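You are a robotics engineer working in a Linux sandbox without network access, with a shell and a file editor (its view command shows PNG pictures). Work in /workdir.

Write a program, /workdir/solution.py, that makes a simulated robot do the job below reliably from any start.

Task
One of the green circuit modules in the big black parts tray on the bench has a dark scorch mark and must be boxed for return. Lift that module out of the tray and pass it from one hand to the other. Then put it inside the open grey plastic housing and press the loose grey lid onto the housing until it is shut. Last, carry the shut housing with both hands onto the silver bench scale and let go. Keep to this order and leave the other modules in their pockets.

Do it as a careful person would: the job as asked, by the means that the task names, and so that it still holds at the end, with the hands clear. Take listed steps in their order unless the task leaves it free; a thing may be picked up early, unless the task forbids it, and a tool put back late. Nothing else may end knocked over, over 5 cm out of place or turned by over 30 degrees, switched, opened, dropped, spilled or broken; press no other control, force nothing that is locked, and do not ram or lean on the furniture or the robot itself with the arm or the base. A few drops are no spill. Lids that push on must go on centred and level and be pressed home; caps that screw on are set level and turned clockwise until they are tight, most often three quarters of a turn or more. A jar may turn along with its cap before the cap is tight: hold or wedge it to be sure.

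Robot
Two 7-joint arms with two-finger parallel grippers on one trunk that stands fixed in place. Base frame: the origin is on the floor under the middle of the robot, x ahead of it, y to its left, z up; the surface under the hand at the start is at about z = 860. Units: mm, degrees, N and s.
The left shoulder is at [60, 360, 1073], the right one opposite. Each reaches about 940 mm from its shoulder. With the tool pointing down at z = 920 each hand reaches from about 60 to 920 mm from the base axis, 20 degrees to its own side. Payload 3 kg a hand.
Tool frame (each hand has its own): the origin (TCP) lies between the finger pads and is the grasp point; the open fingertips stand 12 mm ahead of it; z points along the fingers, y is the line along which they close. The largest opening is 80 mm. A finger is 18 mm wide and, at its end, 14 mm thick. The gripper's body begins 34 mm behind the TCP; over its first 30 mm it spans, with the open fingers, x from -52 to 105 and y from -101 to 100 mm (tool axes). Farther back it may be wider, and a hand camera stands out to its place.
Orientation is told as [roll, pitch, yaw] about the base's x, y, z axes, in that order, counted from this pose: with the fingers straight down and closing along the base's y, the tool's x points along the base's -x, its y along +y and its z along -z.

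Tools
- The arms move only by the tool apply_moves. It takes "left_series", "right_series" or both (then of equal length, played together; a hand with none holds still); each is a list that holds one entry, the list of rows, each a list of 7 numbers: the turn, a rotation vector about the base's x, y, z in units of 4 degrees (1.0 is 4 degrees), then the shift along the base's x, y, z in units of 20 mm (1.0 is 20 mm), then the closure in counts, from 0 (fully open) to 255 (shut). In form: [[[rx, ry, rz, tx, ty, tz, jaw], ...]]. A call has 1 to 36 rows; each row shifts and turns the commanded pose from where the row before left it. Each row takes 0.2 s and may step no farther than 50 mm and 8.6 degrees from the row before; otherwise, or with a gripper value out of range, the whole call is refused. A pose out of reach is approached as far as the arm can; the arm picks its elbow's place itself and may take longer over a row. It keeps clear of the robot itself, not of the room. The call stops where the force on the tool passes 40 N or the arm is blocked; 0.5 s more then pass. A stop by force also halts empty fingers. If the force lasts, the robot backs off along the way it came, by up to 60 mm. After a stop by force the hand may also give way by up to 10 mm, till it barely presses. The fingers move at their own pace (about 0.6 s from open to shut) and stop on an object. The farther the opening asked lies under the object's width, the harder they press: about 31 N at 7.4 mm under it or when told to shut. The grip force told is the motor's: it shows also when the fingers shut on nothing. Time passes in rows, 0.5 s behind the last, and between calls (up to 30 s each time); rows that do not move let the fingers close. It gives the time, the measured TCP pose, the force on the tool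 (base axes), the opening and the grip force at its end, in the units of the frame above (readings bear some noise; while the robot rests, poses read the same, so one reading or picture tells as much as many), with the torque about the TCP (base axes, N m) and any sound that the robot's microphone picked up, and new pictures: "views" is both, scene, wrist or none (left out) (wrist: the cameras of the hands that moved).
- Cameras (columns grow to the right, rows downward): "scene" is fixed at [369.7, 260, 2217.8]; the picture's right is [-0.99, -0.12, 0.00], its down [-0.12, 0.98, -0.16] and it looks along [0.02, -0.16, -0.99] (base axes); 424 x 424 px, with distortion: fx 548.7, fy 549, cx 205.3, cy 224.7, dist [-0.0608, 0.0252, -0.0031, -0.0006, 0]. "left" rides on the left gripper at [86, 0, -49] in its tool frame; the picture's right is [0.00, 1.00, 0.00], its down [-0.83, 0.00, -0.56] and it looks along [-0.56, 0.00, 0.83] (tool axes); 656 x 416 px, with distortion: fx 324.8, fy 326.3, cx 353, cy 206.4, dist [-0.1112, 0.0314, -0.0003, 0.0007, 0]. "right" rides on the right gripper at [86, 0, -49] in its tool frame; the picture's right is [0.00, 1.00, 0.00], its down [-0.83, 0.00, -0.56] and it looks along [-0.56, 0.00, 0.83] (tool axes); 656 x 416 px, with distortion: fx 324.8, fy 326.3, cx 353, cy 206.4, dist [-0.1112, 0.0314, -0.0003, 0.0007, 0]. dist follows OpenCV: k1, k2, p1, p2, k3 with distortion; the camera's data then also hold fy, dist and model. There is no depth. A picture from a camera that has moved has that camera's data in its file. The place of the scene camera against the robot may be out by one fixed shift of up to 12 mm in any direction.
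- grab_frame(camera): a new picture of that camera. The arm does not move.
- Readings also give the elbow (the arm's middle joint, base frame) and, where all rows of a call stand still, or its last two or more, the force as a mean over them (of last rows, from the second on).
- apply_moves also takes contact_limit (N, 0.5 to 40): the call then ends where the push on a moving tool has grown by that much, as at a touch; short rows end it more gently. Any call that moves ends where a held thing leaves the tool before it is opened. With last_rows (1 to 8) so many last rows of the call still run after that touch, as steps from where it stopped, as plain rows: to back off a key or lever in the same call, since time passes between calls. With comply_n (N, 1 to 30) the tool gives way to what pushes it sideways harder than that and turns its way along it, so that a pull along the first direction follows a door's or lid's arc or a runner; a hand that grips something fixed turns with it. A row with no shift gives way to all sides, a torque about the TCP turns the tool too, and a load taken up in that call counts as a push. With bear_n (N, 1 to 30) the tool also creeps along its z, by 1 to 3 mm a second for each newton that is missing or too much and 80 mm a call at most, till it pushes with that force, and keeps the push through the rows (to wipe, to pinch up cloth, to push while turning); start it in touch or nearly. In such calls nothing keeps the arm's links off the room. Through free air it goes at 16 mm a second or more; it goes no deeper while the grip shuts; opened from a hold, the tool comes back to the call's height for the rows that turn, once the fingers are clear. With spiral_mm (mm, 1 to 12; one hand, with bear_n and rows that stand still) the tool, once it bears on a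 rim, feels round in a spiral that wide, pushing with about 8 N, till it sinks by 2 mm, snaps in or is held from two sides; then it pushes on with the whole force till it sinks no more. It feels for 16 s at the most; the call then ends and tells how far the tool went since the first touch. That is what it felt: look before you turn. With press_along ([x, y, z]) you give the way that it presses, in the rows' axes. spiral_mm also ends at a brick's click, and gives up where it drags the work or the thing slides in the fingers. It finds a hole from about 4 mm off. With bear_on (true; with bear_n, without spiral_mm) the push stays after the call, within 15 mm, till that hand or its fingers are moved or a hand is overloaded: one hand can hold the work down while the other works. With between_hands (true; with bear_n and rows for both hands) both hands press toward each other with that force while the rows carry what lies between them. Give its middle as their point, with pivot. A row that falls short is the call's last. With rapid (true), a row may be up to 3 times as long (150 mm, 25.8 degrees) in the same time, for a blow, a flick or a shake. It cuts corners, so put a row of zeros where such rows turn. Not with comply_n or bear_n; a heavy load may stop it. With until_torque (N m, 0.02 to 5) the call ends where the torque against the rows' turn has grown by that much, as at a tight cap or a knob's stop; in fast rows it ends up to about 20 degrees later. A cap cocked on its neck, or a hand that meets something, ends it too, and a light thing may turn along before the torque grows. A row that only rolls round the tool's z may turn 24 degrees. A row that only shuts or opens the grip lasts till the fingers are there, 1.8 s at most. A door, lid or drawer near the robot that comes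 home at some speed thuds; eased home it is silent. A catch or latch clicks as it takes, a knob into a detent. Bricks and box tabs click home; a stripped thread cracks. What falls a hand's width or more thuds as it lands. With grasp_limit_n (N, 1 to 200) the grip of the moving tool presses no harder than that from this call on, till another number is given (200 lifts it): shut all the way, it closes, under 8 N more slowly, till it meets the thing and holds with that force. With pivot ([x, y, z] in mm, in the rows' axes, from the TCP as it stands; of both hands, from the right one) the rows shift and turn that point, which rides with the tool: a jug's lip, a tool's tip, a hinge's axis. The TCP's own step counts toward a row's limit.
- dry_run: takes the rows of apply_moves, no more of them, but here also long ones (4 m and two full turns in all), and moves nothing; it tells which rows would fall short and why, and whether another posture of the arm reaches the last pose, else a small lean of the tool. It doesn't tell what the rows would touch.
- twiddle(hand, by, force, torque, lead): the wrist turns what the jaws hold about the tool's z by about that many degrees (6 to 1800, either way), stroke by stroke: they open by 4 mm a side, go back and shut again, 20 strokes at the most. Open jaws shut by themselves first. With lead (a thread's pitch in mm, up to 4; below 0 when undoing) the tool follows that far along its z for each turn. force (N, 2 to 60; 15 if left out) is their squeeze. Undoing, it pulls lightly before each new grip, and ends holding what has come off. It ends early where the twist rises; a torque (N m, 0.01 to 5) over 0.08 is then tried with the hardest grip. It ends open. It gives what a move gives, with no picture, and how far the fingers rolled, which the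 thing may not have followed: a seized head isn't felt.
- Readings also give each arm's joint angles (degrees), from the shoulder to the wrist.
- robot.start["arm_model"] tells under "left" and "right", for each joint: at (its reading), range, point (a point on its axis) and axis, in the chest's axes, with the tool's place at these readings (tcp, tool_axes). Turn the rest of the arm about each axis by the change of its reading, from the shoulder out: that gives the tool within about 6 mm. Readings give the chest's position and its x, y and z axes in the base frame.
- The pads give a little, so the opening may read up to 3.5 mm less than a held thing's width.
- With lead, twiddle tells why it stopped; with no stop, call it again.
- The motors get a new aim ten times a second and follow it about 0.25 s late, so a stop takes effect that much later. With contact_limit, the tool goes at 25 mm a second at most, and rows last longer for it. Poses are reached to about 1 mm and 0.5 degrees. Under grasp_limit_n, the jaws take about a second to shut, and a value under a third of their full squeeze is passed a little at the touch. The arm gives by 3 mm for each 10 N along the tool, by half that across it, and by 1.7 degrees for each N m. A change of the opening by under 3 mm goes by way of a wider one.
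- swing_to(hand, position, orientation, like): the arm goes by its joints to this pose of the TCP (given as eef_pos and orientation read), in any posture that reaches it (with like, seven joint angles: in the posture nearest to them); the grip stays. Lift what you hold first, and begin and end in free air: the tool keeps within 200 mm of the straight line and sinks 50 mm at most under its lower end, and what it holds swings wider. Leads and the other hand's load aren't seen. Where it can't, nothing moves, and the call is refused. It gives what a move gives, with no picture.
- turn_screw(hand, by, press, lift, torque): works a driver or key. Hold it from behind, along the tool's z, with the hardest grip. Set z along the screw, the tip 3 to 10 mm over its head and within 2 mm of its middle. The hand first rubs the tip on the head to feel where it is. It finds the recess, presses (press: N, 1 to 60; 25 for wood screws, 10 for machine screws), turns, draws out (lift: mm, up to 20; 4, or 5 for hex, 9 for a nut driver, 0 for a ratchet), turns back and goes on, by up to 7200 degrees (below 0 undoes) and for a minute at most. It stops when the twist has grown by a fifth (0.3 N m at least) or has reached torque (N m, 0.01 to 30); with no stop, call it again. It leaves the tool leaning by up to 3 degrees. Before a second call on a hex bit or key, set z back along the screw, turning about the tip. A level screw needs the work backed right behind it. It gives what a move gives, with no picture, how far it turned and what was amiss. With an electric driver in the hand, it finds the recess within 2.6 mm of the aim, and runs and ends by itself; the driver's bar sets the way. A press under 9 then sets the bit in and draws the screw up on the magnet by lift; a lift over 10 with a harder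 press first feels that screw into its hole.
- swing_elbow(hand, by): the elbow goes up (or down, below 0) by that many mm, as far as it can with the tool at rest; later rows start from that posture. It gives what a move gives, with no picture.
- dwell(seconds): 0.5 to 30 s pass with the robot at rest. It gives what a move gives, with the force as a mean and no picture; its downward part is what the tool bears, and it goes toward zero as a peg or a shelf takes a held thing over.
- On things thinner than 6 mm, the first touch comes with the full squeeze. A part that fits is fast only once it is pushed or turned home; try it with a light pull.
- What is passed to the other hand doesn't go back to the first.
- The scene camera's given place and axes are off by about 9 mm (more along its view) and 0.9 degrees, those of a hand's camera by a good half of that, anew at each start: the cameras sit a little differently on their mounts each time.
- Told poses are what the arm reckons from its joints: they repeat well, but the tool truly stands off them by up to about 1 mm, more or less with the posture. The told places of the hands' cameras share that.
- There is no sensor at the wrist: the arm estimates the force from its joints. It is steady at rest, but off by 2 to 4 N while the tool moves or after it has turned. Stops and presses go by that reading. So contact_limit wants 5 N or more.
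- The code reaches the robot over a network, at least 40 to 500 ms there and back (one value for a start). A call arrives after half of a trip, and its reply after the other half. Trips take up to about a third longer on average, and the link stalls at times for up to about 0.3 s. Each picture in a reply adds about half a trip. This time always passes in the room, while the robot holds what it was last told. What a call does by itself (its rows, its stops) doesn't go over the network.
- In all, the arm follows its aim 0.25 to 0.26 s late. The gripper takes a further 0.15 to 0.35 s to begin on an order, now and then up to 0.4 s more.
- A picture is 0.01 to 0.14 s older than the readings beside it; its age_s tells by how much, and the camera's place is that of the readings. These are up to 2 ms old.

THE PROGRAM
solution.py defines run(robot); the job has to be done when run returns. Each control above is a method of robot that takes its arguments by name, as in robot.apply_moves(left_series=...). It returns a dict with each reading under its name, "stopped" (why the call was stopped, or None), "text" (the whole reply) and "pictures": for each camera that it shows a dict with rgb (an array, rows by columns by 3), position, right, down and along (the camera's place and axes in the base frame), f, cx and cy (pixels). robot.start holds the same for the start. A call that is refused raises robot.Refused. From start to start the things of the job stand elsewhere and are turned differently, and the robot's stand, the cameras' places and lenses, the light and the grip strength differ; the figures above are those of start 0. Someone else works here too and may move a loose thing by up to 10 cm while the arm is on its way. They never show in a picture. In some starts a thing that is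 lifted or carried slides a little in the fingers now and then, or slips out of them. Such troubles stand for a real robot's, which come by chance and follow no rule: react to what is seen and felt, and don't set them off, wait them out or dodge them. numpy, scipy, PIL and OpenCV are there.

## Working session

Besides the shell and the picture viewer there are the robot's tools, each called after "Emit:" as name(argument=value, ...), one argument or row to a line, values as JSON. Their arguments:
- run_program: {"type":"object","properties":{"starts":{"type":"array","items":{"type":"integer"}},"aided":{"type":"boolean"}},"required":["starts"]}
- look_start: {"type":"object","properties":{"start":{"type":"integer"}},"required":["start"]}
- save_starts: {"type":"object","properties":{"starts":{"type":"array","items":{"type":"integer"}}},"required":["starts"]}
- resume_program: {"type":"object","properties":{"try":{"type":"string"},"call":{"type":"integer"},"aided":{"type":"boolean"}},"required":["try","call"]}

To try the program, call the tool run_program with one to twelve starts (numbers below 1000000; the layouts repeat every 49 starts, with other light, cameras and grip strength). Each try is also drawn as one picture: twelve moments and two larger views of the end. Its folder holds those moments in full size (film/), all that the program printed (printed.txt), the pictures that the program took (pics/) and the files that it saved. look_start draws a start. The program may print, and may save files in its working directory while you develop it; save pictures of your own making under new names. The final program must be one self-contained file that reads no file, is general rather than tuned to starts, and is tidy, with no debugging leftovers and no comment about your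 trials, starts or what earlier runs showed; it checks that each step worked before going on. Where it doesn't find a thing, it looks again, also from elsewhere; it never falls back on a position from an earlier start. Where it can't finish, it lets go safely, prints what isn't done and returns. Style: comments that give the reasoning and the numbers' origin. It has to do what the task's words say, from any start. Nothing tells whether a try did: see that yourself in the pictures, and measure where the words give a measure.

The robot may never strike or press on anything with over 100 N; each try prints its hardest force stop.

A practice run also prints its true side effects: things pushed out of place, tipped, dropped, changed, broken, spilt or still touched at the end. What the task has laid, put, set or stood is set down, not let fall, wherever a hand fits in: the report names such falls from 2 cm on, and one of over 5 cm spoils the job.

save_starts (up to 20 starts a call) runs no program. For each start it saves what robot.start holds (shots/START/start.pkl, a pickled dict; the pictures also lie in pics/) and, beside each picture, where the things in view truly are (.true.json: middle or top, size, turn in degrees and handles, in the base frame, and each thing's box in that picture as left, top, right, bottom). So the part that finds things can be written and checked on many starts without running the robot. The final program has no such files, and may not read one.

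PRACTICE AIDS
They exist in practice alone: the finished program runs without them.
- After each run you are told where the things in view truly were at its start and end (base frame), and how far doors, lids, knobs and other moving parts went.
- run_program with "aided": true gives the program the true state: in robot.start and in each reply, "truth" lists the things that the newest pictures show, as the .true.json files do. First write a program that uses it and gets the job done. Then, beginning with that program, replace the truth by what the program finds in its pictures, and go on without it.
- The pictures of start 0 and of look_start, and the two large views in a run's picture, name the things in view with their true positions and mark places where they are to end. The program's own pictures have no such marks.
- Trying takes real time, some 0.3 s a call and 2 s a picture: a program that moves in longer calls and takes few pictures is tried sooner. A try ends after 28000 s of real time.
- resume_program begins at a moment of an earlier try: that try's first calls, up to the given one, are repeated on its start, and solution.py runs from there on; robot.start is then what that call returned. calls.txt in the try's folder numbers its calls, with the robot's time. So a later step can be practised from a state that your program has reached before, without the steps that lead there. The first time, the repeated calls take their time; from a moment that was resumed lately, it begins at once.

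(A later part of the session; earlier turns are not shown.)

```bash
cd /workdir; cat src/p4_plan.py
```

```text
# ---------------------------------------------------------------- plans for a given layout

# Clearances: the least that will do, what to go ahead with, and what to aim for if there is a choice.
SCANT, ENOUGH, AMPLE = 3.0, 7.0, 13.0
CORNER_WIDTH = 30.0             # opening at which the pads meet the two walls of a corner
LIFT = 45.0                     # two-handed carry: well over the scale and its button, yet low
BOWS = (0, -35, -70)            # a way may bow toward the robot, to pass the tray's corner

Carry = namedtuple('Carry', 'grips way end')


def corner_grip(corner, lean):
    """The tool astride an upright corner of the housing, camera outward, leaning outward.

    The pads (17 high) stand proud of the fingers, so they reach the walls under the lid's skirt,
    which begins 32 up and overhangs by 4. Leaning lowers the camera, so the pads then go higher.
    """
    sx, sy = ((1, 1), (-1, 1), (-1, -1), (1, -1))[corner % 4]
    inward = frame(sx * HOUSING[0], sy * HOUSING[1], 0, 225 + 90 * corner)
    return inward @ frame(CORNER_WIDTH / 2, 0, 13 + lean / 4, 0, -lean) @ DOWN @ frame(9, 0, -12)


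def carry_room(grips, poses, boxes):
    """Clearance of both hands that hold the housing at these poses, and of wrist from wrist."""
    tools = {hand: poses @ grips[hand] for hand in HANDS}
    least = np.minimum(*(room(hand, tools[hand], CORNER_WIDTH + 24, boxes) for hand in HANDS))
    for a, b in itertools.product(*(wrist_of(hand, tools[hand]) for hand in HANDS)):
        least = np.minimum(least, np.linalg.norm(a - b, axis=-1) - 140)     # two wrists' radii
    # Each hand stays on its own side, so that the arms do not cross.
    across = tools[LEFT][..., :3, 3] - tools[RIGHT][..., :3, 3]
    return np.where(across[..., 1] > 0.45 * np.linalg.norm(across, axis=-1), least, -200.0)


def corner_grips(right_leans):
    """Pairs of opposite corners. Upright hands clear most; a little lean parts the wrists."""
    return [{LEFT: corner_grip(corner + 2, left), RIGHT: corner_grip(corner, right)}
            for right in right_leans for left in (8, 0) for corner in range(4)]


def right_leans(scale):
    """Leaning outward adds to the right arm's reach, which a far scale calls for."""
    distance = np.linalg.norm((scale[:3, 3] - SHOULDER[RIGHT])[:2])
    return (8, 2, 16) if distance < 860 else (16, 26) if distance < 925 else (26,)


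def plan_carry(housing, scale, boxes, wanted):
    """Grips and an end pose as near the scale's middle as the arms allow, or None."""
    shifts = [(0, 0)] + [(r * np.cos(a), r * np.sin(a))
                         for r in range(12, 110, 12) for a in np.arange(16) * np.pi / 8]
    options = [(np.hypot(*shift) + 0.15 * abs(turn), shift, turn)
               for shift in shifts for turn in range(-60, 61, 15)]
    options.sort(key=lambda option: option[0])
    costs = np.array([option[0] for option in options])
    ends = np.array([frame(*scale[:2, 3] + shift, scale[2, 3] + SCALE[2], yaw_of(housing) + turn)
                     for _, shift, turn in options])
    # The housing's weight must come well inside the plate, and none of it near the tare button.
    good = (np.abs((inv(scale) @ ends)[:, :2, 3]) < SCALE[:2] - 22).all(1)
    button = carry(inv(ends) @ scale, TARE_BUTTON[None])[:, 0, :2]
    good &= (np.abs(button) - HOUSING[:2]).max(1) > 22
    ends, costs = ends[good], costs[good]
    others = [box for name, box in boxes.items() if name != 'scale']
    best, least_cost = None, np.inf
    for grips in corner_grips(right_leans(scale)):
        start = carry_room(grips, housing, boxes.values())
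        if start < wanted:
            continue
        finish = carry_room(grips, ends, others)
        cost = costs + 2 * np.maximum(20 - np.minimum(start, finish), 0)
        for i in np.argsort(np.where(finish >= wanted, cost, np.inf))[:12]:
            if finish[i] < wanted or cost[i] >= least_cost:
                break
            for bow in BOWS:
                way = way_between(up(housing, LIFT), up(ends[i], LIFT - SCALE[2]), bow)
                if min(carry_room(grips, way, boxes.values()).min(),
                       clearance(way, outline(*LID[:2]), others).min()) >= wanted:
                    best, least_cost = Carry(grips, way, ends[i]), cost[i]
                    break
    return best


def work_room(poses, steps, scale, boxes):
    """The least clearance that these steps would have, for each of several poses of the housing."""
    lid_gone = [box for name, box in boxes.items() if name != 'lid']
    rooms = {
        'module': lambda at: room(RIGHT, at @ SEAT @ NOTCH.pose, NOTCH.opening, boxes.values()),
        'lid': lambda at: room(RIGHT, up(at, SHUT) @ WINDOW.pose, WINDOW.opening, lid_gone),
        'carry': lambda at: np.max([carry_room(grips, at, lid_gone)
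                                    for grips in corner_grips(right_leans(scale))], 0)}
    least = np.full(len(poses), 200.0)
    for step in steps:
        alive = least > 0
        least[alive] = np.minimum(least[alive], rooms[step](poses[alive]))
    return least


def handles(lid_on):
    """Grips by which one hand can slide the housing along the bench."""
    if not lid_on:      # a wall, over the module's parts and beside its connector
        places = ((28, 62.3, 0), (0, -62.3, 0), (49.3, 0, 90), (-49.3, 0, 90))
        return [Grip(tip(x, y, 24, yaw + flip), 24, 3.5) for x, y, yaw in places for flip in (0, 180)]
    return [grip._replace(pose=up(grip.pose, SHUT)) for grip in SPARE_GRIPS['lid']]


def plan_slide(housing, steps, scale, boxes, edge, wanted):
    """The shortest slide along the bench that makes room for the steps: (grip, way) or None."""
    x, y = housing[:2, 3]
    options = sorted((np.hypot(dx, dy) + 0.7 * abs(turn), dx, dy, turn)
                     for dx in range(-192, 61, 12) for dy in range(-156, 157, 12)
                     for turn in range(-90, 91, 10) if x + dx > edge + 55)
    footprint = outline(*HOUSING[:2], 5.0)
    halves = [np.eye(4), frame(yaw=180)] if 'module' in steps else [np.eye(4)]
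    for first in range(0, len(options), 300):
        ends = np.array([frame(x + dx, y + dy, min(housing[2, 3], BENCH + 1), yaw_of(housing) + turn)
                         for _, dx, dy, turn in options[first:first + 300]])
        ends = ends[clearance(ends, footprint, boxes.values()) > wanted]
        work = np.max([work_room(ends @ half, steps, scale, boxes) for half in halves], 0)
        for end in ends[work >= wanted]:
            way = way_between(housing, end)
            free = clearance(way, footprint, boxes.values())
            if free.min() < min(ENOUGH, free[0] - 1):
                continue
            grips = handles(lid_on='lid' not in steps and 'module' not in steps)
            rooms = [room(LEFT, way @ grip.pose, grip.opening, boxes.values()).min() for grip in grips]
            if max(rooms) > ENOUGH:
                return grips[np.argmax(rooms)], way
    return None
```

```bash
cd /workdir; sed -n 1,420p src/p5_job.py
```

```text
# ---------------------------------------------------------------- the job

TRAVEL = BENCH + TRAY_HEIGHT + 25       # what is higher than this passes over all on the bench
PARK = {LEFT: tip(420, 530, 1100), RIGHT: tip(420, -500, 1100)}
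INWARD = {LEFT: -1, RIGHT: 1}           # the way each wrist has most room to turn
CAMERA = np.array([86.0, 0.0, -49.0])   # in the tool frame; it looks 34 degrees toward the fingers

# How to look at each part: from how far and at what tilt (a lid glares from straight above), and
# how high over the bench it may lie. The usual height comes first; a fit bridges steps of 16.
Look = namedtuple('Look', 'distance tilt heights')
LOOKS = {'module': Look(210, 0, (49, 65, 2, 18, 33, 81, 97)),
         'housing': Look(210, 0, (0,)),
         'lid': Look(210, 25, (STAND_HEIGHT + LID[2], SHUT, LID[2], 26, 74)),
         'shut housing': Look(210, 25, (0, SCALE[2])),
         'scale': Look(300, 0, (0,))}
# Slack of a fit. From a slant the two edges of the housing's rim, 3 apart, are easily mixed up, so
# such a view only trims what the same camera has measured from above.
NEAR, TRIM = (3, 3, 1.5, 1, 1, 2), (1.2, 1.2, 0.7, 0.3, 0.3, 0.6)

Hold = namedtuple('Hold', 'name grip')


def view(target, distance, yaw, tilt):
    """The tool pose from which the camera sees the target, so many degrees off straight down.

    The target comes 5 degrees over the picture's middle, away from the fingers.
    """
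    tool = frame(yaw=yaw, pitch=34 - tilt) @ DOWN
    sight = (frame(yaw=yaw, pitch=5 - tilt) @ DOWN)[:3, 2]
    return frame(*target - distance * sight - tool[:3, :3] @ CAMERA) @ tool


class Job:
    """Each step can be taken up again from whatever state a setback has left."""

    def __init__(self, robot):
        self.arms = Arms(robot)
        self.cameras = {hand: Camera(self.arms, hand) for hand in HANDS}
        self.at = {}                                # where each thing was last seen
        self.fixed = {}                             # boxes of the tray, the tester, the lid's stand
        self.edge = None                            # x of the bench's near edge
        self.held = {hand: None for hand in HANDS}
        self.lifted = set()                         # things that have left their first place
        self.passed = False                         # whether the module has changed hands
        self.steps = ['bearings', 'module', 'lid', 'carry']     # what is still to do

    @property
    def case(self):
        """The name that the housing goes by now."""
        return 'housing' if 'lid' in self.steps else 'shut housing'

    # ------------------------------------------------------------ getting about

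    def boxes(self, *without):
        """All that stands on the bench."""
        boxes = dict(self.fixed, scale=Box(self.at['scale'], *SCALE[:2] - 15, 15, BENCH + SCALE[2] + 3))
        boxes[self.case] = Box(level(self.at[self.case]), *HOUSING[:2], 0, BENCH + HOUSING[2])
        if 'lid' in self.steps:
            boxes['lid'] = Box(level(self.at['lid']), *LID[:2], 0, self.at['lid'][2, 3])
        in_hand = [hold.name for hold in self.held.values() if hold]
        return {name: box for name, box in boxes.items() if name not in (*without, *in_hand)}

    def along_tray(self):
        """The x of the tray's front and the y of its two ends. The bench is at least that long."""
        tray = self.fixed['tray']
        (x, y), length = tray.pose[:2, 3], tray.half_y + tray.radius
        return x - tray.half_x - tray.radius, y - length, y + length

    def raised(self, hand, pose):
        """The pose lifted, if need be, till the gripper and what it holds can travel."""
        lowest = carry(pose, hand_points(80))[:, 2].min()
        if self.held[hand]:
            name, grip = self.held[hand]
            lowest = min(lowest, carry(pose @ inv(grip.pose), MODELS[name].points)[:, 2].min() - 10)
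        return up(pose, max(0, TRAVEL - lowest))

    def fly(self, goals):
        """Up, across and down."""
        self.arms.move({hand: [self.raised(hand, self.arms.pose(hand)), self.raised(hand, goal), goal]
                        for hand, goal in goals.items()},
                       step=25 if any(self.held[hand] for hand in goals) else 45)

    def travel(self, hand, goal):
        """Flies there, once the other hand is out of the way."""
        self.park(RIGHT if hand == LEFT else LEFT)
        self.fly({hand: goal})

    def park(self, hand):
        pose = PARK[hand]
        if self.held[hand]:     # a load waits over the bench, not over the floor
            _, right_end, left_end = self.along_tray()
            y = left_end + 100 if hand == LEFT else right_end + 130
            pose = self.raised(hand, frame(self.edge + 130, y, BENCH, -90) @ self.held[hand].grip.pose)
        if apart(self.arms.pose(hand), pose)[0] > 20:
            self.fly({hand: pose})

    # ------------------------------------------------------------ looking

    def shot(self, hand):
        """A picture of what lies beyond the hand and its load."""
        shot = self.cameras[hand].shot()
        if self.held[hand]:
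            name, grip = self.held[hand]
            shot.cover(self.arms.pose(hand) @ inv(grip.pose), MODELS[name].blocks)
        return shot

    def look_at(self, hand, target, distance, yaw, tilt):
        """A picture from this view, or from the nearest one to it that is in reach."""
        if self.held[hand]:
            distance, tilt = distance + 50, tilt + 15
        elif self.arms.width(hand) < 70:
            self.arms.jaws({hand: 80})
        for lean, turn in itertools.product((0, 15, 30, 45), (0, 30, -30)):
            pose = self.raised(hand, view(target, distance, (yaw + turn) * INWARD[hand], tilt + lean))
            if tilt + lean <= 60 and in_reach(hand, pose):
                self.travel(hand, pose)
                return self.shot(hand)
        return None

    def spot(self, name, shot, least):
        """Where a picture, if there is one, shows the thing. Only a module lies in the tray."""
        def allowed(pose):
            return pose[0, 3] > self.edge and (name == 'module' or clearance(
                frame(*pose[:2, 3], BENCH), np.zeros((1, 3)), [self.fixed['tray'], self.fixed['tester']]) > 25)
        heights = BENCH + np.array(LOOKS[name].heights)
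        if name in self.at:
            heights = sorted(heights, key=lambda z: abs(z - self.at[name][2, 3]))
        return sightings(name, shot, heights, allowed, least) if shot else []

    def hunches(self, hand, name):
        """Where a thing may be: where it was, then wherever it shows from high over the bench."""
        front, right_end, left_end = self.along_tray()
        xs = [(self.edge + front) / 2] + [front + 130, front + 330] * (name == 'module')
        places = [np.array([x, y, BENCH + 40]) for x in xs for y in np.arange(left_end + 100, right_end, -280)]
        first = {'module': (front + 130, left_end - 180), 'lid': (front - 100, right_end + 260)}
        first = first.get(name, (front - 100, left_end - 100))
        if name in self.at:
            first = self.at[name][:2, 3]
            yield self.at[name]
        for place in sorted(places, key=lambda place: np.linalg.norm(place[:2] - first)):
            yield from self.spot(name, self.look_at(hand, place, 400, 0, 8), SLIGHT)[:2]

    def locate(self, hand, name):
        """Finds a thing that lies free, and measures it from close by."""
        distance, tilt, _ = LOOKS[name]
        for pose, yaw in zip(self.hunches(hand, name), itertools.cycle((0, 60, 120))):
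            for _ in range(3):
                target = (pose @ frame(z=MODELS[name].face))[:3, 3]
                found = self.spot(name, self.look_at(hand, target, distance, yaw, tilt), GOOD)
                if not found:
                    break
                moved, pose = apart(found[0], pose)[0], found[0]
                if moved < 35:      # else it lay too far out in the picture to be measured well
                    self.at[name] = facing(pose, self.at.get(name, pose)) if name == 'housing' else pose
                    return self.at[name]
        raise Setback(f'the {name} is nowhere to be seen')

    def track(self, name, shots, slack):
        """Checks that a thing is still about where it was, and measures it anew."""
        pose, support = fit(MODELS[name], self.at[name], shots, slack)
        if support < FAIR:
            raise Setback(f'the {name} is not where it was')
        self.at[name] = pose
        return pose

    def in_hand(self, hand, shot, model, slack):
        """Where the held thing is. It may have slid, most easily by pivoting between the pads."""
        tool, grip = self.arms.pose(hand), self.held[hand].grip
        fits = [fit(MODELS[model], tool @ frame(pitch=pivot) @ inv(grip.pose), [shot], slack)
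                for pivot in (0, -4, 4, -9, 9, -15, 15)]
        pose, support = max(fits, key=lambda pair: pair[1])
        if support < SLIGHT:
            self.held[hand] = self.held[hand]._replace(grip=grip._replace())    # no longer the grip it was
            raise Setback(f'the {self.held[hand].name} has shifted in the {hand} hand')
        return pose

    def get_bearings(self):
        """Learns the bench, the cameras' places on their mounts, and where the things are."""
        for x, y in ((450, 300), (500, 400), (420, 200)):
            overview = self.look_at(LEFT, np.array([x, y, BENCH]), 480, 0, 8)
            if furniture(overview):
                break
        else:
            raise Setback('the tray and the tester cannot be made out')
        self.edge, self.fixed = furniture(overview)
        for hand in HANDS:
            housing = self.locate(hand, 'housing')
            shots = [self.look_at(hand, up(housing, HOUSING[2])[:3, 3], *aspect)
                     for aspect in ((200, 40, 0), (210, 80, 0), (250, 165, 25), (250, 0, 30))]
            self.cameras[hand].mount = find_mount([shot for shot in shots if shot], housing)
        overview.aim(self.cameras[LEFT].mount)
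        self.edge, self.fixed = furniture(overview) or (self.edge, self.fixed)
        # The lid lies on a roll of tape, 115 across, whose middle is within 20 of its own.
        self.fixed['stand'] = Box(level(self.locate(RIGHT, 'lid')), 0, 20, 58, BENCH + STAND_HEIGHT)
        self.locate(LEFT, 'scale')

    # ------------------------------------------------------------ taking hold and letting go

    def note_losses(self):
        """A thing that has left the fingers lies somewhere under where it was."""
        for hand, hold in self.held.items():
            if hold and self.arms.width(hand) < 2:
                pose = level(self.arms.pose(hand) @ inv(hold.grip.pose))
                self.at[hold.name] = up(pose, min(0, BENCH + 55 - pose[2, 3]))
                self.held[hand] = None

    def check_hold(self, hand):
        name = self.held[hand].name
        self.note_losses()
        if not self.held[hand]:
            raise Setback(f'the {name} has slipped out of the {hand} hand')

    def shut_on(self, hand, name, grip):
        """Shuts the jaws, and opens them again unless they stop at the width that they should."""
        self.arms.jaws({hand: 0})
        if abs(self.arms.width(hand) - grip.width) > 3:
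            self.arms.jaws({hand: grip.opening})
            raise Setback(f'the {hand} hand has missed the {name}')
        self.held[hand] = Hold(name, grip)

    def grasp(self, hand, name, grip, hover):
        """Comes down on a thing that has just been located, after a last look from close by."""
        self.arms.jaws({hand: grip.opening})
        self.travel(hand, self.at[name] @ frame(z=hover) @ grip.pose)
        thing = self.track(name, [self.shot(hand)], NEAR)
        self.arms.move({hand: [thing @ frame(z=28) @ grip.pose]}, step=15)
        if self.arms.feel({hand: [thing @ frame(z=20) @ grip.pose, thing @ grip.pose]}) > 4.5:
            raise Setback(f'the fingers met something on their way to the {name}')
        self.shut_on(hand, name, grip)

    def let_go(self, hand, rise=45):
        self.check_hold(hand)
        (name, grip), self.held[hand] = self.held[hand], None
        self.at[name] = level(self.arms.pose(hand) @ inv(grip.pose))
        self.arms.jaws({hand: grip.opening})
        self.arms.move({hand: [up(self.arms.pose(hand), rise)]}, step=12)

    def take_up(self, hand, name, grips):
        """Lifts a thing by the first of the grips, or, if that has no room, by the roomiest."""
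        pose = self.locate(hand, name)
        in_tray = clearance(pose, np.zeros((1, 3)), [self.fixed['tray']]) < 0
        boxes = self.boxes(name, 'tray' * bool(in_tray)).values()
        rooms = [room(hand, pose @ grip.pose, grip.opening, boxes) for grip in grips]
        self.grasp(hand, name, grips[0 if rooms[0] > 0 else np.argmax(rooms)], hover=65)
        self.lifted.add(name)
        self.arms.move({hand: [up(self.arms.pose(hand), 25)]}, step=6)
        self.check_hold(hand)

    def set_down(self, hand, next_grip):
        """Lays the load on a bare part of the bench near by, where the next grip will have room."""
        name, grip = self.held[hand]
        front, right_end, left_end = self.along_tray()
        z = BENCH + LID[2] * (name == 'lid')
        spots = np.array([frame(x, y, z, yaw) for x in np.arange(self.edge + 75, front - 60, 25)
                          for y in np.arange(right_end + 70, left_end, 25) for yaw in range(0, 360, 30)])
        boxes = self.boxes().values()
        free = np.min([clearance(spots, outline(*LID[:2]), boxes),
                       *(room(hand, spots @ each.pose, each.opening, boxes) for each in (grip, next_grip))], 0)
        distance = np.linalg.norm(spots[:, :3, 3] - self.arms.pose(hand)[:3, 3], axis=1)
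        goal = spots[np.argmax(np.minimum(free, 20) - 0.01 * distance)] @ grip.pose
        self.travel(hand, up(goal, 40))
        self.arms.feel({hand: [up(goal, -1)]})
        self.let_go(hand)

    def pick(self, hand, name, grip):
        """Sees to it that the hand holds the thing by this very grip."""
        if not self.held[hand]:
            self.take_up(hand, name, [grip, *SPARE_GRIPS[name]])
        if self.held[hand].grip is not grip:
            self.set_down(hand, grip)
            self.take_up(hand, name, [grip])

    # ------------------------------------------------------------ making room

    def slide_needed(self):
        """A slide that makes room at the housing, or None if it can stay where it is."""
        housing, scale, boxes = level(self.at[self.case]), self.at['scale'], self.boxes(self.case)
        # Till the module is in, either end of the housing can be the connector's.
        halves = np.array([housing, housing @ frame(yaw=180)][:2 if 'module' in self.steps else 1])
        # Room for all steps at once saves a later slide; in a tight spot, take them one by one.
        trials = [(self.steps[:count], ENOUGH) for count in range(len(self.steps), 0, -1)]
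        for steps, wanted in [*trials, (self.steps[:1], SCANT)]:
            work = work_room(halves, steps, scale, boxes)
            if work.max() >= wanted:
                self.at[self.case] = self.at[self.case] @ frame(yaw=180 * work.argmax())
                return None
            slide = (plan_slide(housing, steps, scale, boxes, self.edge, wanted + AMPLE - ENOUGH)
                     or plan_slide(housing, steps, scale, boxes, self.edge, wanted + 2))
            if slide:
                return slide
        raise Setback('there is no room to work at the housing')

    def make_room(self):
        """Slides the housing along the bench, if it stands too near something for the hands."""
        for _ in range(3):
            slide = self.slide_needed()
            if not slide:
                return
            grip, way = slide
            self.grasp(LEFT, self.case, grip, hover=90)
            # Bearing down by a millimetre (3 N) keeps the housing on the bench.
            short = self.arms.feel({LEFT: [up(pose @ grip.pose, -1) for pose in way[1:]]}, limit=15)
            self.let_go(LEFT)
            if short > 6:       # it has met something, so the neighbours may have been moved
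                self.locate(LEFT, 'scale')
            self.locate(RIGHT, self.case)
        raise Setback('the housing will not go where there is room')

    # ------------------------------------------------------------ the module

    def pass_over(self):
        """The right hand takes the module from the left, low over the barest part of the bench."""
        # Farther left than y = 180, the right arm comes too near the left one.
        spots = np.array([frame(x, y, BENCH, -90) for x in np.arange(self.edge + 80, 560, 20)
                          for y in range(-140, 181, 20)])
        spots = spots[in_reach(LEFT, up(spots, 85) @ CONNECTOR.pose)
                      & in_reach(RIGHT, up(spots, 85) @ NOTCH.pose)]
        bare = np.minimum(clearance(spots, outline(43, 56), self.boxes().values()), 40)
        spot = up(spots[np.argmax(bare - 0.05 * np.abs(spots[:, 1, 3] - 60))], 85)
        self.travel(LEFT, spot @ CONNECTOR.pose)
        self.arms.jaws({RIGHT: NOTCH.opening})
        outlook = spot @ view(np.array([0, -10, 10]), 210, 180, 55)
        self.fly({RIGHT: outlook})
        self.check_hold(LEFT)
        module = self.in_hand(LEFT, self.shot(RIGHT), 'module', (2, 2, 2, 2.5, 3, 2))
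        entry = module @ frame(50, 0, 12) @ NOTCH.pose
        self.arms.move({RIGHT: [entry]}, step=20)
        try:
            # The open jaws clear the board by only 3 a side, so they are aimed again from here.
            module, _ = fit(MODELS['module side'], module, [self.shot(RIGHT)], (1, 1, 1, 0.7, 0.7, 0.5))
            if self.arms.feel({RIGHT: [module @ frame(32) @ NOTCH.pose, module @ NOTCH.pose]}) > 3:
                raise Setback('the right fingers met something on their way to the module')
            self.shut_on(RIGHT, 'module', NOTCH)
        except Setback:
            self.arms.move({RIGHT: [module @ frame(32) @ NOTCH.pose, entry, outlook]}, step=12)
            raise
        self.passed, self.held[LEFT] = True, None
        self.arms.jaws({LEFT: CONNECTOR.opening})
        self.arms.move({LEFT: [module @ frame(-30, 0, 25) @ CONNECTOR.pose,
                               module @ frame(-70, 0, 60) @ CONNECTOR.pose]}, step=12)
        self.check_hold(RIGHT)

    def put_module_in(self):
        self.travel(RIGHT, up(self.at['housing'] @ SEAT @ NOTCH.pose, 80))
        module = self.in_hand(RIGHT, self.cameras[RIGHT].shot(), 'module side', (2, 0.7, 2, 0.4, 3, 0.4))
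        goal = self.track('housing', [self.shot(RIGHT)], TRIM) @ SEAT @ inv(module) @ self.arms.pose(RIGHT)
        self.arms.move({RIGHT: [up(goal, 48)]}, step=12)
        # A touch within 12 of the goal is the floor: the rim would be met some 30 sooner.
        if self.arms.feel({RIGHT: [up(goal, 40), up(goal, -0.5)]}, limit=5, step=4) > 12:
            raise Setback('the module met the housing on its way in')
        self.shot(RIGHT)
        self.let_go(RIGHT)
        self.at['module'] = up(self.at['housing'], FLOOR)

    def module_is_in(self):
        module = self.locate(RIGHT, 'module')
        if module[2, 3] > BENCH + FLOOR + 5 or tilt_of(module) > 4:
            return False
        self.at['housing'] = facing(self.locate(RIGHT, 'housing'), module)
        return apart(module, up(self.at['housing'], FLOOR))[0] < 10

    def box_module(self):
        if not self.passed:
            if 'module' not in self.lifted:
                self.locate(RIGHT, 'housing')
                self.make_room()
            self.pick(LEFT, 'module', CONNECTOR)
            self.pass_over()
        elif not self.held[RIGHT] and self.module_is_in():
            return
        else:       # once passed, the module stays with the right hand
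            self.pick(RIGHT, 'module', NOTCH)
            self.locate(RIGHT, 'housing')
            self.make_room()
        self.put_module_in()
        if not self.module_is_in():
            raise Setback('the module does not lie in the housing')

    # ------------------------------------------------------------ the lid

    def put_lid_on(self):
        """The lid fits within a millimetre, so the housing is made to line itself up.

        The corner farthest from the hand goes down first, 3.5 wide of the walls, while the rest of
        the skirt (7 deep) is still over them. It is drawn against both walls, and draws the
        housing along by some 5 while the lid comes level.
        """
        self.travel(RIGHT, self.at['housing'] @ frame(0, -60, SHUT + 85) @ WINDOW.pose)
        lid = self.in_hand(RIGHT, self.cameras[RIGHT].shot(), 'lid', (1, 2, 3, 3, 1, 0.7))
        grip = inv(lid) @ self.arms.pose(RIGHT)
        shut = up(level(self.track('housing', [self.shot(RIGHT)], TRIM)), SHUT + 0.8)
        corner = frame(-52, -65, -LID[2])
        tilted = corner @ twist([0, 0, 0, 2.5, -3.1, 0]) @ inv(corner)
        hooked = shut @ frame(-3.5, -3.5, 2.2) @ tilted @ grip
        self.arms.move({RIGHT: [up(hooked, 50), up(hooked, 18)]}, step=15)
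        if self.arms.feel({RIGHT: [up(hooked, 12), hooked]}, step=4) > 3:
            raise Setback('the lid met the housing too soon')
        self.arms.move({RIGHT: [shut @ frame(4, 4, 2.2) @ tilted @ grip]}, step=2)
        self.arms.move({RIGHT: [shut @ frame(6, 6, 1.5) @ grip]}, step=1)
        self.arms.feel({RIGHT: [shut @ frame(6, 6, -3) @ grip]}, step=1)
        self.let_go(RIGHT, rise=25)
        self.at['housing'] = self.at['housing'] @ frame(5, 5)
        self.at['lid'] = up(level(self.at['housing']), SHUT)

    def press_lid(self):
        """Presses on the lid's middle till it snaps (at some 8 N). Tells how high it then stands."""
        press = frame(*self.at['lid'][:2, 3], BENCH + SHUT, yaw_of(self.at['lid'])) @ tip(0, 0, 0, -90, 18)
        self.arms.jaws({RIGHT: 0})
        if apart(self.arms.pose(RIGHT), press)[0] > 90:
            self.travel(RIGHT, up(press, 30))
        for force in (18, 32):
            self.arms.move({RIGHT: [up(press, 18)]}, step=15)
            self.arms.feel({RIGHT: [up(press, -14)]}, limit=force, step=3)
            proud = carry(self.arms.pose(RIGHT), hand_points(0))[:, 2].min() - BENCH - SHUT
            if 'snap' in self.arms.heard or abs(proud) > 4:
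                break
        self.arms.move({RIGHT: [up(press, 40)]}, step=15)
        return proud
```

```bash
cd /workdir; sed -n 420,560p src/p5_job.py; cat src/dev_log.py; cat tools/ev.py; cat tools/exp.py
```

```text
        return proud

    def lid_lies_on(self):
        """Whether the lid lies level, with its skirt over the walls."""
        lid = self.locate(RIGHT, 'lid')
        return abs(lid[2, 3] - BENCH - SHUT) < 3.5 and tilt_of(lid) < 2

    def shut_lid(self):
        if 'lid' not in self.lifted:
            self.make_room()
            self.pick(RIGHT, 'lid', WINDOW)
        elif self.held[RIGHT] or not self.lid_lies_on():
            self.pick(RIGHT, 'lid', WINDOW)
            self.locate(RIGHT, 'housing')
            self.make_room()
        if self.held[RIGHT]:
            self.put_lid_on()
        proud = self.press_lid()
        if not self.lid_lies_on() or ('snap' not in self.arms.heard and proud > 2):
            raise Setback('the lid is not shut')
        self.at['shut housing'] = up(level(self.at['lid']), -SHUT)

    # ------------------------------------------------------------ onto the scale

    def corners_held(self):
        """The pads meet the walls of a corner at 16 to 28; on nothing they shut."""
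        return all(8 < self.arms.width(hand) < CORNER_WIDTH + 8 for hand in HANDS)

    def scale_is_under(self, housing):
        shots = [self.shot(hand) for hand in HANDS]
        for shot in shots:
            shot.cover(housing, MODELS['shut housing'].blocks)
        return fit(MODELS['scale'], self.at['scale'], shots, NEAR)[1] > FAIR

    def carry_over(self):
        housing, boxes = self.at['shut housing'], self.boxes('shut housing')
        plan = (plan_carry(level(housing), self.at['scale'], boxes, ENOUGH)
                or plan_carry(level(housing), self.at['scale'], boxes, SCANT))
        if not plan:
            raise Setback('there is no way to carry the housing to the scale')

        def tools(*poses):
            return {hand: [pose @ plan.grips[hand] for pose in poses] for hand in HANDS}

        def bear(*poses, step):
            """Rows from the planned pose, not the measured one: the arms give under the squeeze."""
            return not self.arms.play(self.arms.rows(tools(*poses), step)) and self.corners_held()
        open_wide = {hand: CORNER_WIDTH + 24 for hand in HANDS}
        self.arms.jaws(open_wide)
        self.travel(RIGHT, up(housing, 95) @ plan.grips[RIGHT] @ frame(25))
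        self.fly({LEFT: up(housing, 95) @ plan.grips[LEFT] @ frame(25)})
        housing = level(self.track('shut housing', [self.shot(hand) for hand in HANDS], NEAR))
        self.arms.move(tools(up(housing, 50)), step=15)
        if self.arms.feel(tools(up(housing, 42), housing)) > 3:
            raise Setback('the fingers met something beside the housing')
        # The slanting walls wedge the hands apart. At 12 N the jaws hold ten times the weight.
        self.arms.jaws({hand: 0 for hand in HANDS}, squeeze=12)
        way = [up(housing, LIFT), *plan.way[1:]]
        self.lifted.add('shut housing')
        if self.corners_held() and bear(housing, way[0], step=8) and bear(*way, step=16):
            if self.scale_is_under(way[-1]):
                bear(way[-1], up(plan.end, -1.5), step=4)
            elif bear(*way[::-1], step=16):     # the scale has been moved: back, to look for it
                bear(way[0], up(housing, -1.5), step=4)
        housing = level(self.arms.pose(RIGHT) @ inv(plan.grips[RIGHT]))
        if self.corners_held() and housing[2, 3] > BENCH + SCALE[2] + 5:    # stopped in mid-air
            self.arms.feel(tools(up(housing, BENCH - housing[2, 3])), limit=8)
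        self.at['shut housing'] = housing
        self.arms.jaws(open_wide)
        self.arms.move({hand: [up(self.arms.pose(hand), 60)] for hand in HANDS}, step=8)
        self.fly(PARK)

    def is_on_scale(self):
        housing = inv(self.at['scale']) @ self.locate(LEFT, 'shut housing')
        return (abs(housing[2, 3] - SCALE[2]) < 4 and tilt_of(housing) < 3
                and (np.abs(housing[:2, 3]) < SCALE[:2] - 10).all())

    def weigh(self):
        if 'shut housing' not in self.lifted or not self.is_on_scale():
            self.locate(LEFT, 'scale')
            self.locate(RIGHT, 'shut housing')
            self.make_room()
            self.carry_over()
            if not self.is_on_scale():
                raise Setback('the housing does not stand on the scale')
        self.fly(PARK)

    # ------------------------------------------------------------ setbacks

    def back_off(self):
        """Lifts both hands by the same height, so that neither runs into the other."""
        self.note_losses()
        if self.held[LEFT] and self.held[LEFT].name == self.case:
            self.let_go(LEFT)
        poses = {hand: self.arms.pose(hand) for hand in HANDS}
        rise = max(self.raised(hand, pose)[2, 3] - pose[2, 3] for hand, pose in poses.items())
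        self.arms.play(self.arms.rows({hand: [pose, up(pose, rise + 1)] for hand, pose in poses.items()}, 12))
        self.note_losses()

    def give_up(self):
        for hand in HANDS:
            if self.held[hand]:
                self.set_down(hand, self.held[hand].grip)
        self.fly(PARK)


def run(robot):
    job = Job(robot)
    work = {'bearings': (job.get_bearings, 'finding the parts'),
            'module': (job.box_module, 'passing the module and putting it in the housing'),
            'lid': (job.shut_lid, 'shutting the lid'),
            'carry': (job.weigh, 'carrying the housing onto the scale')}
    for attempt in range(15):
        try:
            if attempt:
                job.back_off()
            while job.steps and attempt < 12:
                work[job.steps[0]][0]()
                job.steps.pop(0)
            if job.steps:
                job.give_up()
            break
        except (Setback, robot.Refused) as why:
            print('Setback:', why)
    if job.steps:
        print('Not done:', '; '.join(work[step][1] for step in job.steps))


# ======================= development hooks =======================
import pickle, sys, time, traceback
np.set_printoptions(precision=1, suppress=True, linewidth=200)
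_f = open('log.txt', 'w')
_print = print
def log(*a): _print(*a, file=_f, flush=True)
def print(*a): _print(*(str(x)[:110] for x in a)); log('PRINT', *a)
TRUE = {'module': 'scorched control module', 'module side': 'scorched control module', 'housing': 'module housing', 'shut housing': 'module housing', 'lid': 'housing lid', 'scale': 'bench scale'}
_H = {'module': 15, 'module side': 15, 'housing': 19, 'shut housing': 19, 'lid': -5, 'scale': 9}
_P = None
def _where():
    out = []; f = sys._getframe(2)
    while f:
        n = f.f_code.co_name
        if f.f_code.co_filename == _where.__code__.co_filename and n not in ('run', 'play', 'shot', 'fly', 'wrapped') and n[0] not in '<_': out.append(n)
        f = f.f_back
    return '.'.join(out[::-1])
class _Proxy:
    def __init__(s, robot): s.r = robot; s.start = robot.start; s.Refused = robot.Refused; s.n = 0; s.truth = None; s.last = robot.start; s.seen = {}; s.all = {}
    def __getattr__(s, name):
        fn = getattr(s.r, name)
        def call(**k):
            s.n += 1; r = fn(**k); w = _where()
            if name == 'grab_frame':
                s.truth = r.get('truth'); p = r['pictures'][k['camera']]
                cv2.imwrite(f'c{s.n:03d}.png', p['rgb'][:, :, ::-1])
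                cam = _J.cameras[k['camera']]
                pickle.dump({'hand': k['camera'], 'where': w, 'truth': s.truth, 'cam': {a: b for a, b in p.items() if a != 'rgb'}, 'mount': cam.mount, 'cast': cam.cast, 'at': dict(_J.at),
                             'held': {h: (x.name, x.grip.pose) if x else None for h, x in _J.held.items()},
                             'now': {a: b for a, b in s.last.items() if a not in ('pictures', 'truth')}}, open(f'c{s.n:03d}.pkl', 'wb'))
                t = ''
                for x in s.truth or []:
                    if x['name'] in list(TRUE.values()) + ['duct tape']:
                        v = (x['centre'], x['yaw'], x['tilt']); s.all[x['name']] = x
                        if s.seen.get(x['name']) != v: t += f" | {x['name'].split()[-1]} {v}"
                        s.seen[x['name']] = v
                log(s.n, 'PIC', k['camera'], w, t, 'HEARD ' + r['text'][-80:] if 'heard' in r['text'] else '')
            elif name == 'apply_moves':
                s.last = r; hs = [h for h in HANDS if h + '_series' in k]
                heard = r['text'].partition('heard:')[2].partition('\n')[0]
                log(s.n, f"t{r['time']:.0f}", w, len(k[hs[0] + '_series'][0]), *[f"{h[0]} {np.round(r[h + '_eef_pos']).astype(int).tolist()} F{np.round(r[h + '_contact_force']).astype(int).tolist()} w{r[h + '_gripper_width']} J{np.round(r[h + '_joint angles']).astype(int).tolist()}" for h in hs], ('STOP ' + str(r['stopped'])[:110]) if r['stopped'] else '', 'HEARD' + heard if heard else '')
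            else: log(s.n, name, w, r['text'][:200])
            return r
        return call
def _err(name, P):
    x = _P.all.get(TRUE[name])
    if x is None: return f'at {P[:3, 3]} yaw {yaw_of(P):.1f} tilt {tilt_of(P):.1f}'
    d = level(P)[:3, :3].T @ ((P @ frame(z=_H[name]))[:3, 3] - x['centre']); a = wrap(yaw_of(P) - x['yaw'])
    if 'housing' in name: a = wrap(2 * a) / 2
    return f"err {d} yaw {a:.1f} tilt {tilt_of(P):.1f}/{x['tilt']}"
_Q = {}
_fit = fit
def fit(model, guess, shots, slack):
    r = _fit(model, guess, shots, slack); _Q[r[0][:3, 3].tobytes()] = r[1]
    f = sys._getframe(1).f_code.co_name
    if f in ('track', 'pass_over', 'scale_is_under'):
        name = [k for k, v in MODELS.items() if v is model][0]; log('   ', f, name, 'q%.2f' % r[1], _err(name, r[0]), 'moved', untwist(inv(guess) @ r[0]))
    return r
def _hook(cls, name, after):
    fn = getattr(cls, name)
    def wrapped(*a, **k):
        t = time.process_time(); r = fn(*a, **k); after(a, r, time.process_time() - t); return r
    setattr(cls, name, wrapped)
def _q(P): return 'q%.2f' % _Q.get(P[:3, 3].tobytes(), -1)
_hook(Job, 'spot', lambda a, r, t: log('    spot', a[1], len(r), *((_q(r[0]), _err(a[1], r[0])) if r else ()), 'cpu %.0f' % t))
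_hook(Job, 'in_hand', lambda a, r, t: log('    in_hand', a[3], _q(r), _err(a[3], r), 'vs nominal', untwist(a[0].held[a[1]].grip.pose @ inv(a[0].arms.pose(a[1])) @ r)))
_hook(Job, 'press_lid', lambda a, r, t: log('    proud %.1f' % r))
_hook(Job, 'slide_needed', lambda a, r, t: log('    slide', None if r is None else (untwist(inv(r[1][0]) @ r[1][-1]), r[0].width), 'cpu %.0f' % t))
def _bear(a, r, t):
    j = a[0]; log('    mounts', *(untwist(c.mount) for c in j.cameras.values()))
    m, l = _P.all.get(TRUE['module']), _P.all.get(TRUE['lid']); f, _, e = j.along_tray(); T = j.fixed['tester']
    if m and l: log('    furniture err: edge %.0f front %.0f left %.0f tester %.0f %.0f' % (j.edge - l['centre'][0] + 150, f - m['centre'][0] + 94, e - m['centre'][1] - 160, T.pose[0, 3] - 150 - l['centre'][0] - 157, T.pose[1, 3] - 130 - l['centre'][1] - 560))
_hook(Job, 'get_bearings', _bear)
def _init(a, r, t):
    global _J; _J = a[0]
_hook(Job, '__init__', _init)
_run = run
def run(robot):
    global _P; _P = _Proxy(robot)
    try: _run(_P)
    except Exception: log(traceback.format_exc()); _print(traceback.format_exc()[-700:])
    log('cpu', time.process_time())
import sys,re,glob
# ev.py [-a] runs...: events of a run (-a: every measurement)
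A='-a' in sys.argv; args=[a for a in sys.argv[1:] if a!='-a']
for d in [g for a in args for g in sorted(glob.glob(f'/workdir/runs/{a}'))]:
    print('==',d.split('/')[-1]); prev=''; n=''
    for l in open(d+'/log.txt'):
        l=l.rstrip()
        if l[:1].isdigit(): n=l.split()[0]
        show='PRINT' in l or 'HEARD' in l or l.startswith(('cpu','Trace','  File')) or 'Error' in l
        if 'STOP' in l and 'press_lid' not in l: show=True
        if 'PIC' in l and '|' in l and A: show=True
        if l.startswith('    '):
            m=re.search(r'err \[(.*?)\] yaw (\S+) tilt (\S+)/(\d+)',l); q=re.search(r' q(\S+)',l)
            if A or not (m or q or 'slide None' in l or 'mounts' in l): show=True
            if m and n.isdigit() and int(n)>24:
                e=[abs(float(x)) for x in m[1].split()]
                if max(e[:2])>2.4 or e[2]>3 or abs(float(m[2]))>1.5 or abs(float(m[3])-float(m[4]))>2: show=True
            if q and float(q[1])<0.5: show=True
            l=n+l[2:]
        if show and l!=prev:
            prev=l
            l=re.sub(r' J\[.*?\]','',l); l=re.sub(r'(\d)\.0\b',r'\1',l); l=re.sub(r' +',' ',l).replace('the force on the tool changed by as much as was asked','touch').replace('box_module.','').replace('locate.look_at','loc').replace('stopped in ','')
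            l=re.sub(r'; the commanded.*?( HEARD|$)',r'\1',l)
            print(l[:210])
import numpy as np, cv2, pickle
from scipy.spatial.transform import Rotation as Rot
_f=open('log.txt','w'); _p=print
def print(*a): _p(*a,file=_f,flush=True)
DOWN=np.diag([-1.,1,-1,1])
def frame(x=0,y=0,z=0,yaw=0,pitch=0,roll=0):
    T=np.eye(4); T[:3,:3]=Rot.from_euler('xyz',[roll,pitch,yaw],degrees=True).as_matrix(); T[:3,3]=x,y,z; return T
def tip(x,y,z,yaw=0,pitch=0,roll=0): return frame(x,y,z,yaw,pitch,roll)@DOWN@frame(z=-12)
inv=np.linalg.inv
MID={'left':-70,'right':90}
def split(R,h):
    z=R[:,2]; ax=np.cross([0,0,-1],z); s=np.linalg.norm(ax)
    sw=ax/max(s,1e-9)*np.arctan2(s,-z[2]); Y=Rot.from_rotvec(-sw).as_matrix()@R@DOWN[:3,:3]
    return sw,(np.degrees(np.arctan2(Y[1,0],Y[0,0]))-MID[h]+180)%360-180+MID[h]
def join(sw,yaw): return Rot.from_rotvec(sw).as_matrix()@frame(yaw=yaw)[:3,:3]@DOWN[:3,:3]
class B:
    def __init__(s,robot): s.r=robot; s.last=robot.start; s.jaw={'left':0,'right':0}
    def pose(s,h):
        r,p,y=s.last[h+'_orientation']; return frame(*s.last[h+'_eef_pos'],y,p,r)@DOWN
    def rows(s,goals,step=40,ang=8,start=None):
        A={h:(start or {}).get(h,s.pose(h)) for h in goals}; n=1; out={}
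        for h,T in goals.items():
            (s0,y0),(s1,y1)=split(A[h][:3,:3],h),split(T[:3,:3],h)
            n=max(n,np.linalg.norm(T[:3,3]-A[h][:3,3])/step,(abs(y1-y0)+np.degrees(np.linalg.norm(s1-s0)))/ang)
        n=int(np.ceil(n))
        for h,T in goals.items():
            (s0,y0),(s1,y1)=split(A[h][:3,:3],h),split(T[:3,:3],h)
            Rs=[join(s0+(s1-s0)*t,y0+(y1-y0)*t) for t in np.linspace(0,1,n+1)]
            out[h]=[[*map(float,Rot.from_matrix(b@a.T).as_rotvec(degrees=True)/4),*map(float,(T[:3,3]-A[h][:3,3])/n/20),s.jaw[h]] for a,b in zip(Rs,Rs[1:])]
        return out,n
    def go(s,goals,step=40,ang=8,**k):
        rows,n=s.rows(goals,step,ang)
        for i in range(0,n,36):
            s.last=s.r.apply_moves(**{h+'_series':[r[i:i+36]] for h,r in rows.items()},**k)
            if s.last['stopped']: break
        for h,T in goals.items():
            E=inv(T)@s.pose(h)
            print(h,np.round(T[:3,3],1),'err',np.round(s.pose(h)[:3,3]-T[:3,3],1),round(np.degrees(Rot.from_matrix(E[:3,:3]).magnitude()),1),'F',s.last[h+'_contact_force'],'w',s.last[h+'_gripper_width'],'J',[round(j) for j in s.last[h+'_joint angles']])
        x=s.last['text'].split('chest axes')[1].split('\n')[1:]
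        if x: print('     ',' | '.join(x)[:260])
        return s.last
    def grip(s,h,w):
        s.jaw[h]=int(round(255*(1-w/80))); s.last=s.r.apply_moves(**{h+'_series':[[[0]*6+[s.jaw[h]]]*4]}); print(h,'grip',s.last[h+'_gripper_width'],s.last[h+'_grip_force'])
    def snap(s,c,name):
        r=s.r.grab_frame(camera=c); pickle.dump(r,open(name+'.pkl','wb')); cv2.imwrite(name+'.png',r['pictures'][c]['rgb'][:,:,::-1]); s.last['truth']=r.get('truth'); return r
    def true(s,*ns):
        for t in s.last['truth']:
            if any(t['name'].startswith(n) for n in ns): print('   TRUE',t['name'],t['centre'],t.get('yaw'),'tilt',t.get('tilt'),t.get('foot_top_z'))
    def T(s,n,dz):
        t=[t for t in s.last['truth'] if t['name']==n][0]; return frame(*t['centre'],t['yaw'])@frame(z=dz)
def up(T,d): return frame(z=d)@T
```

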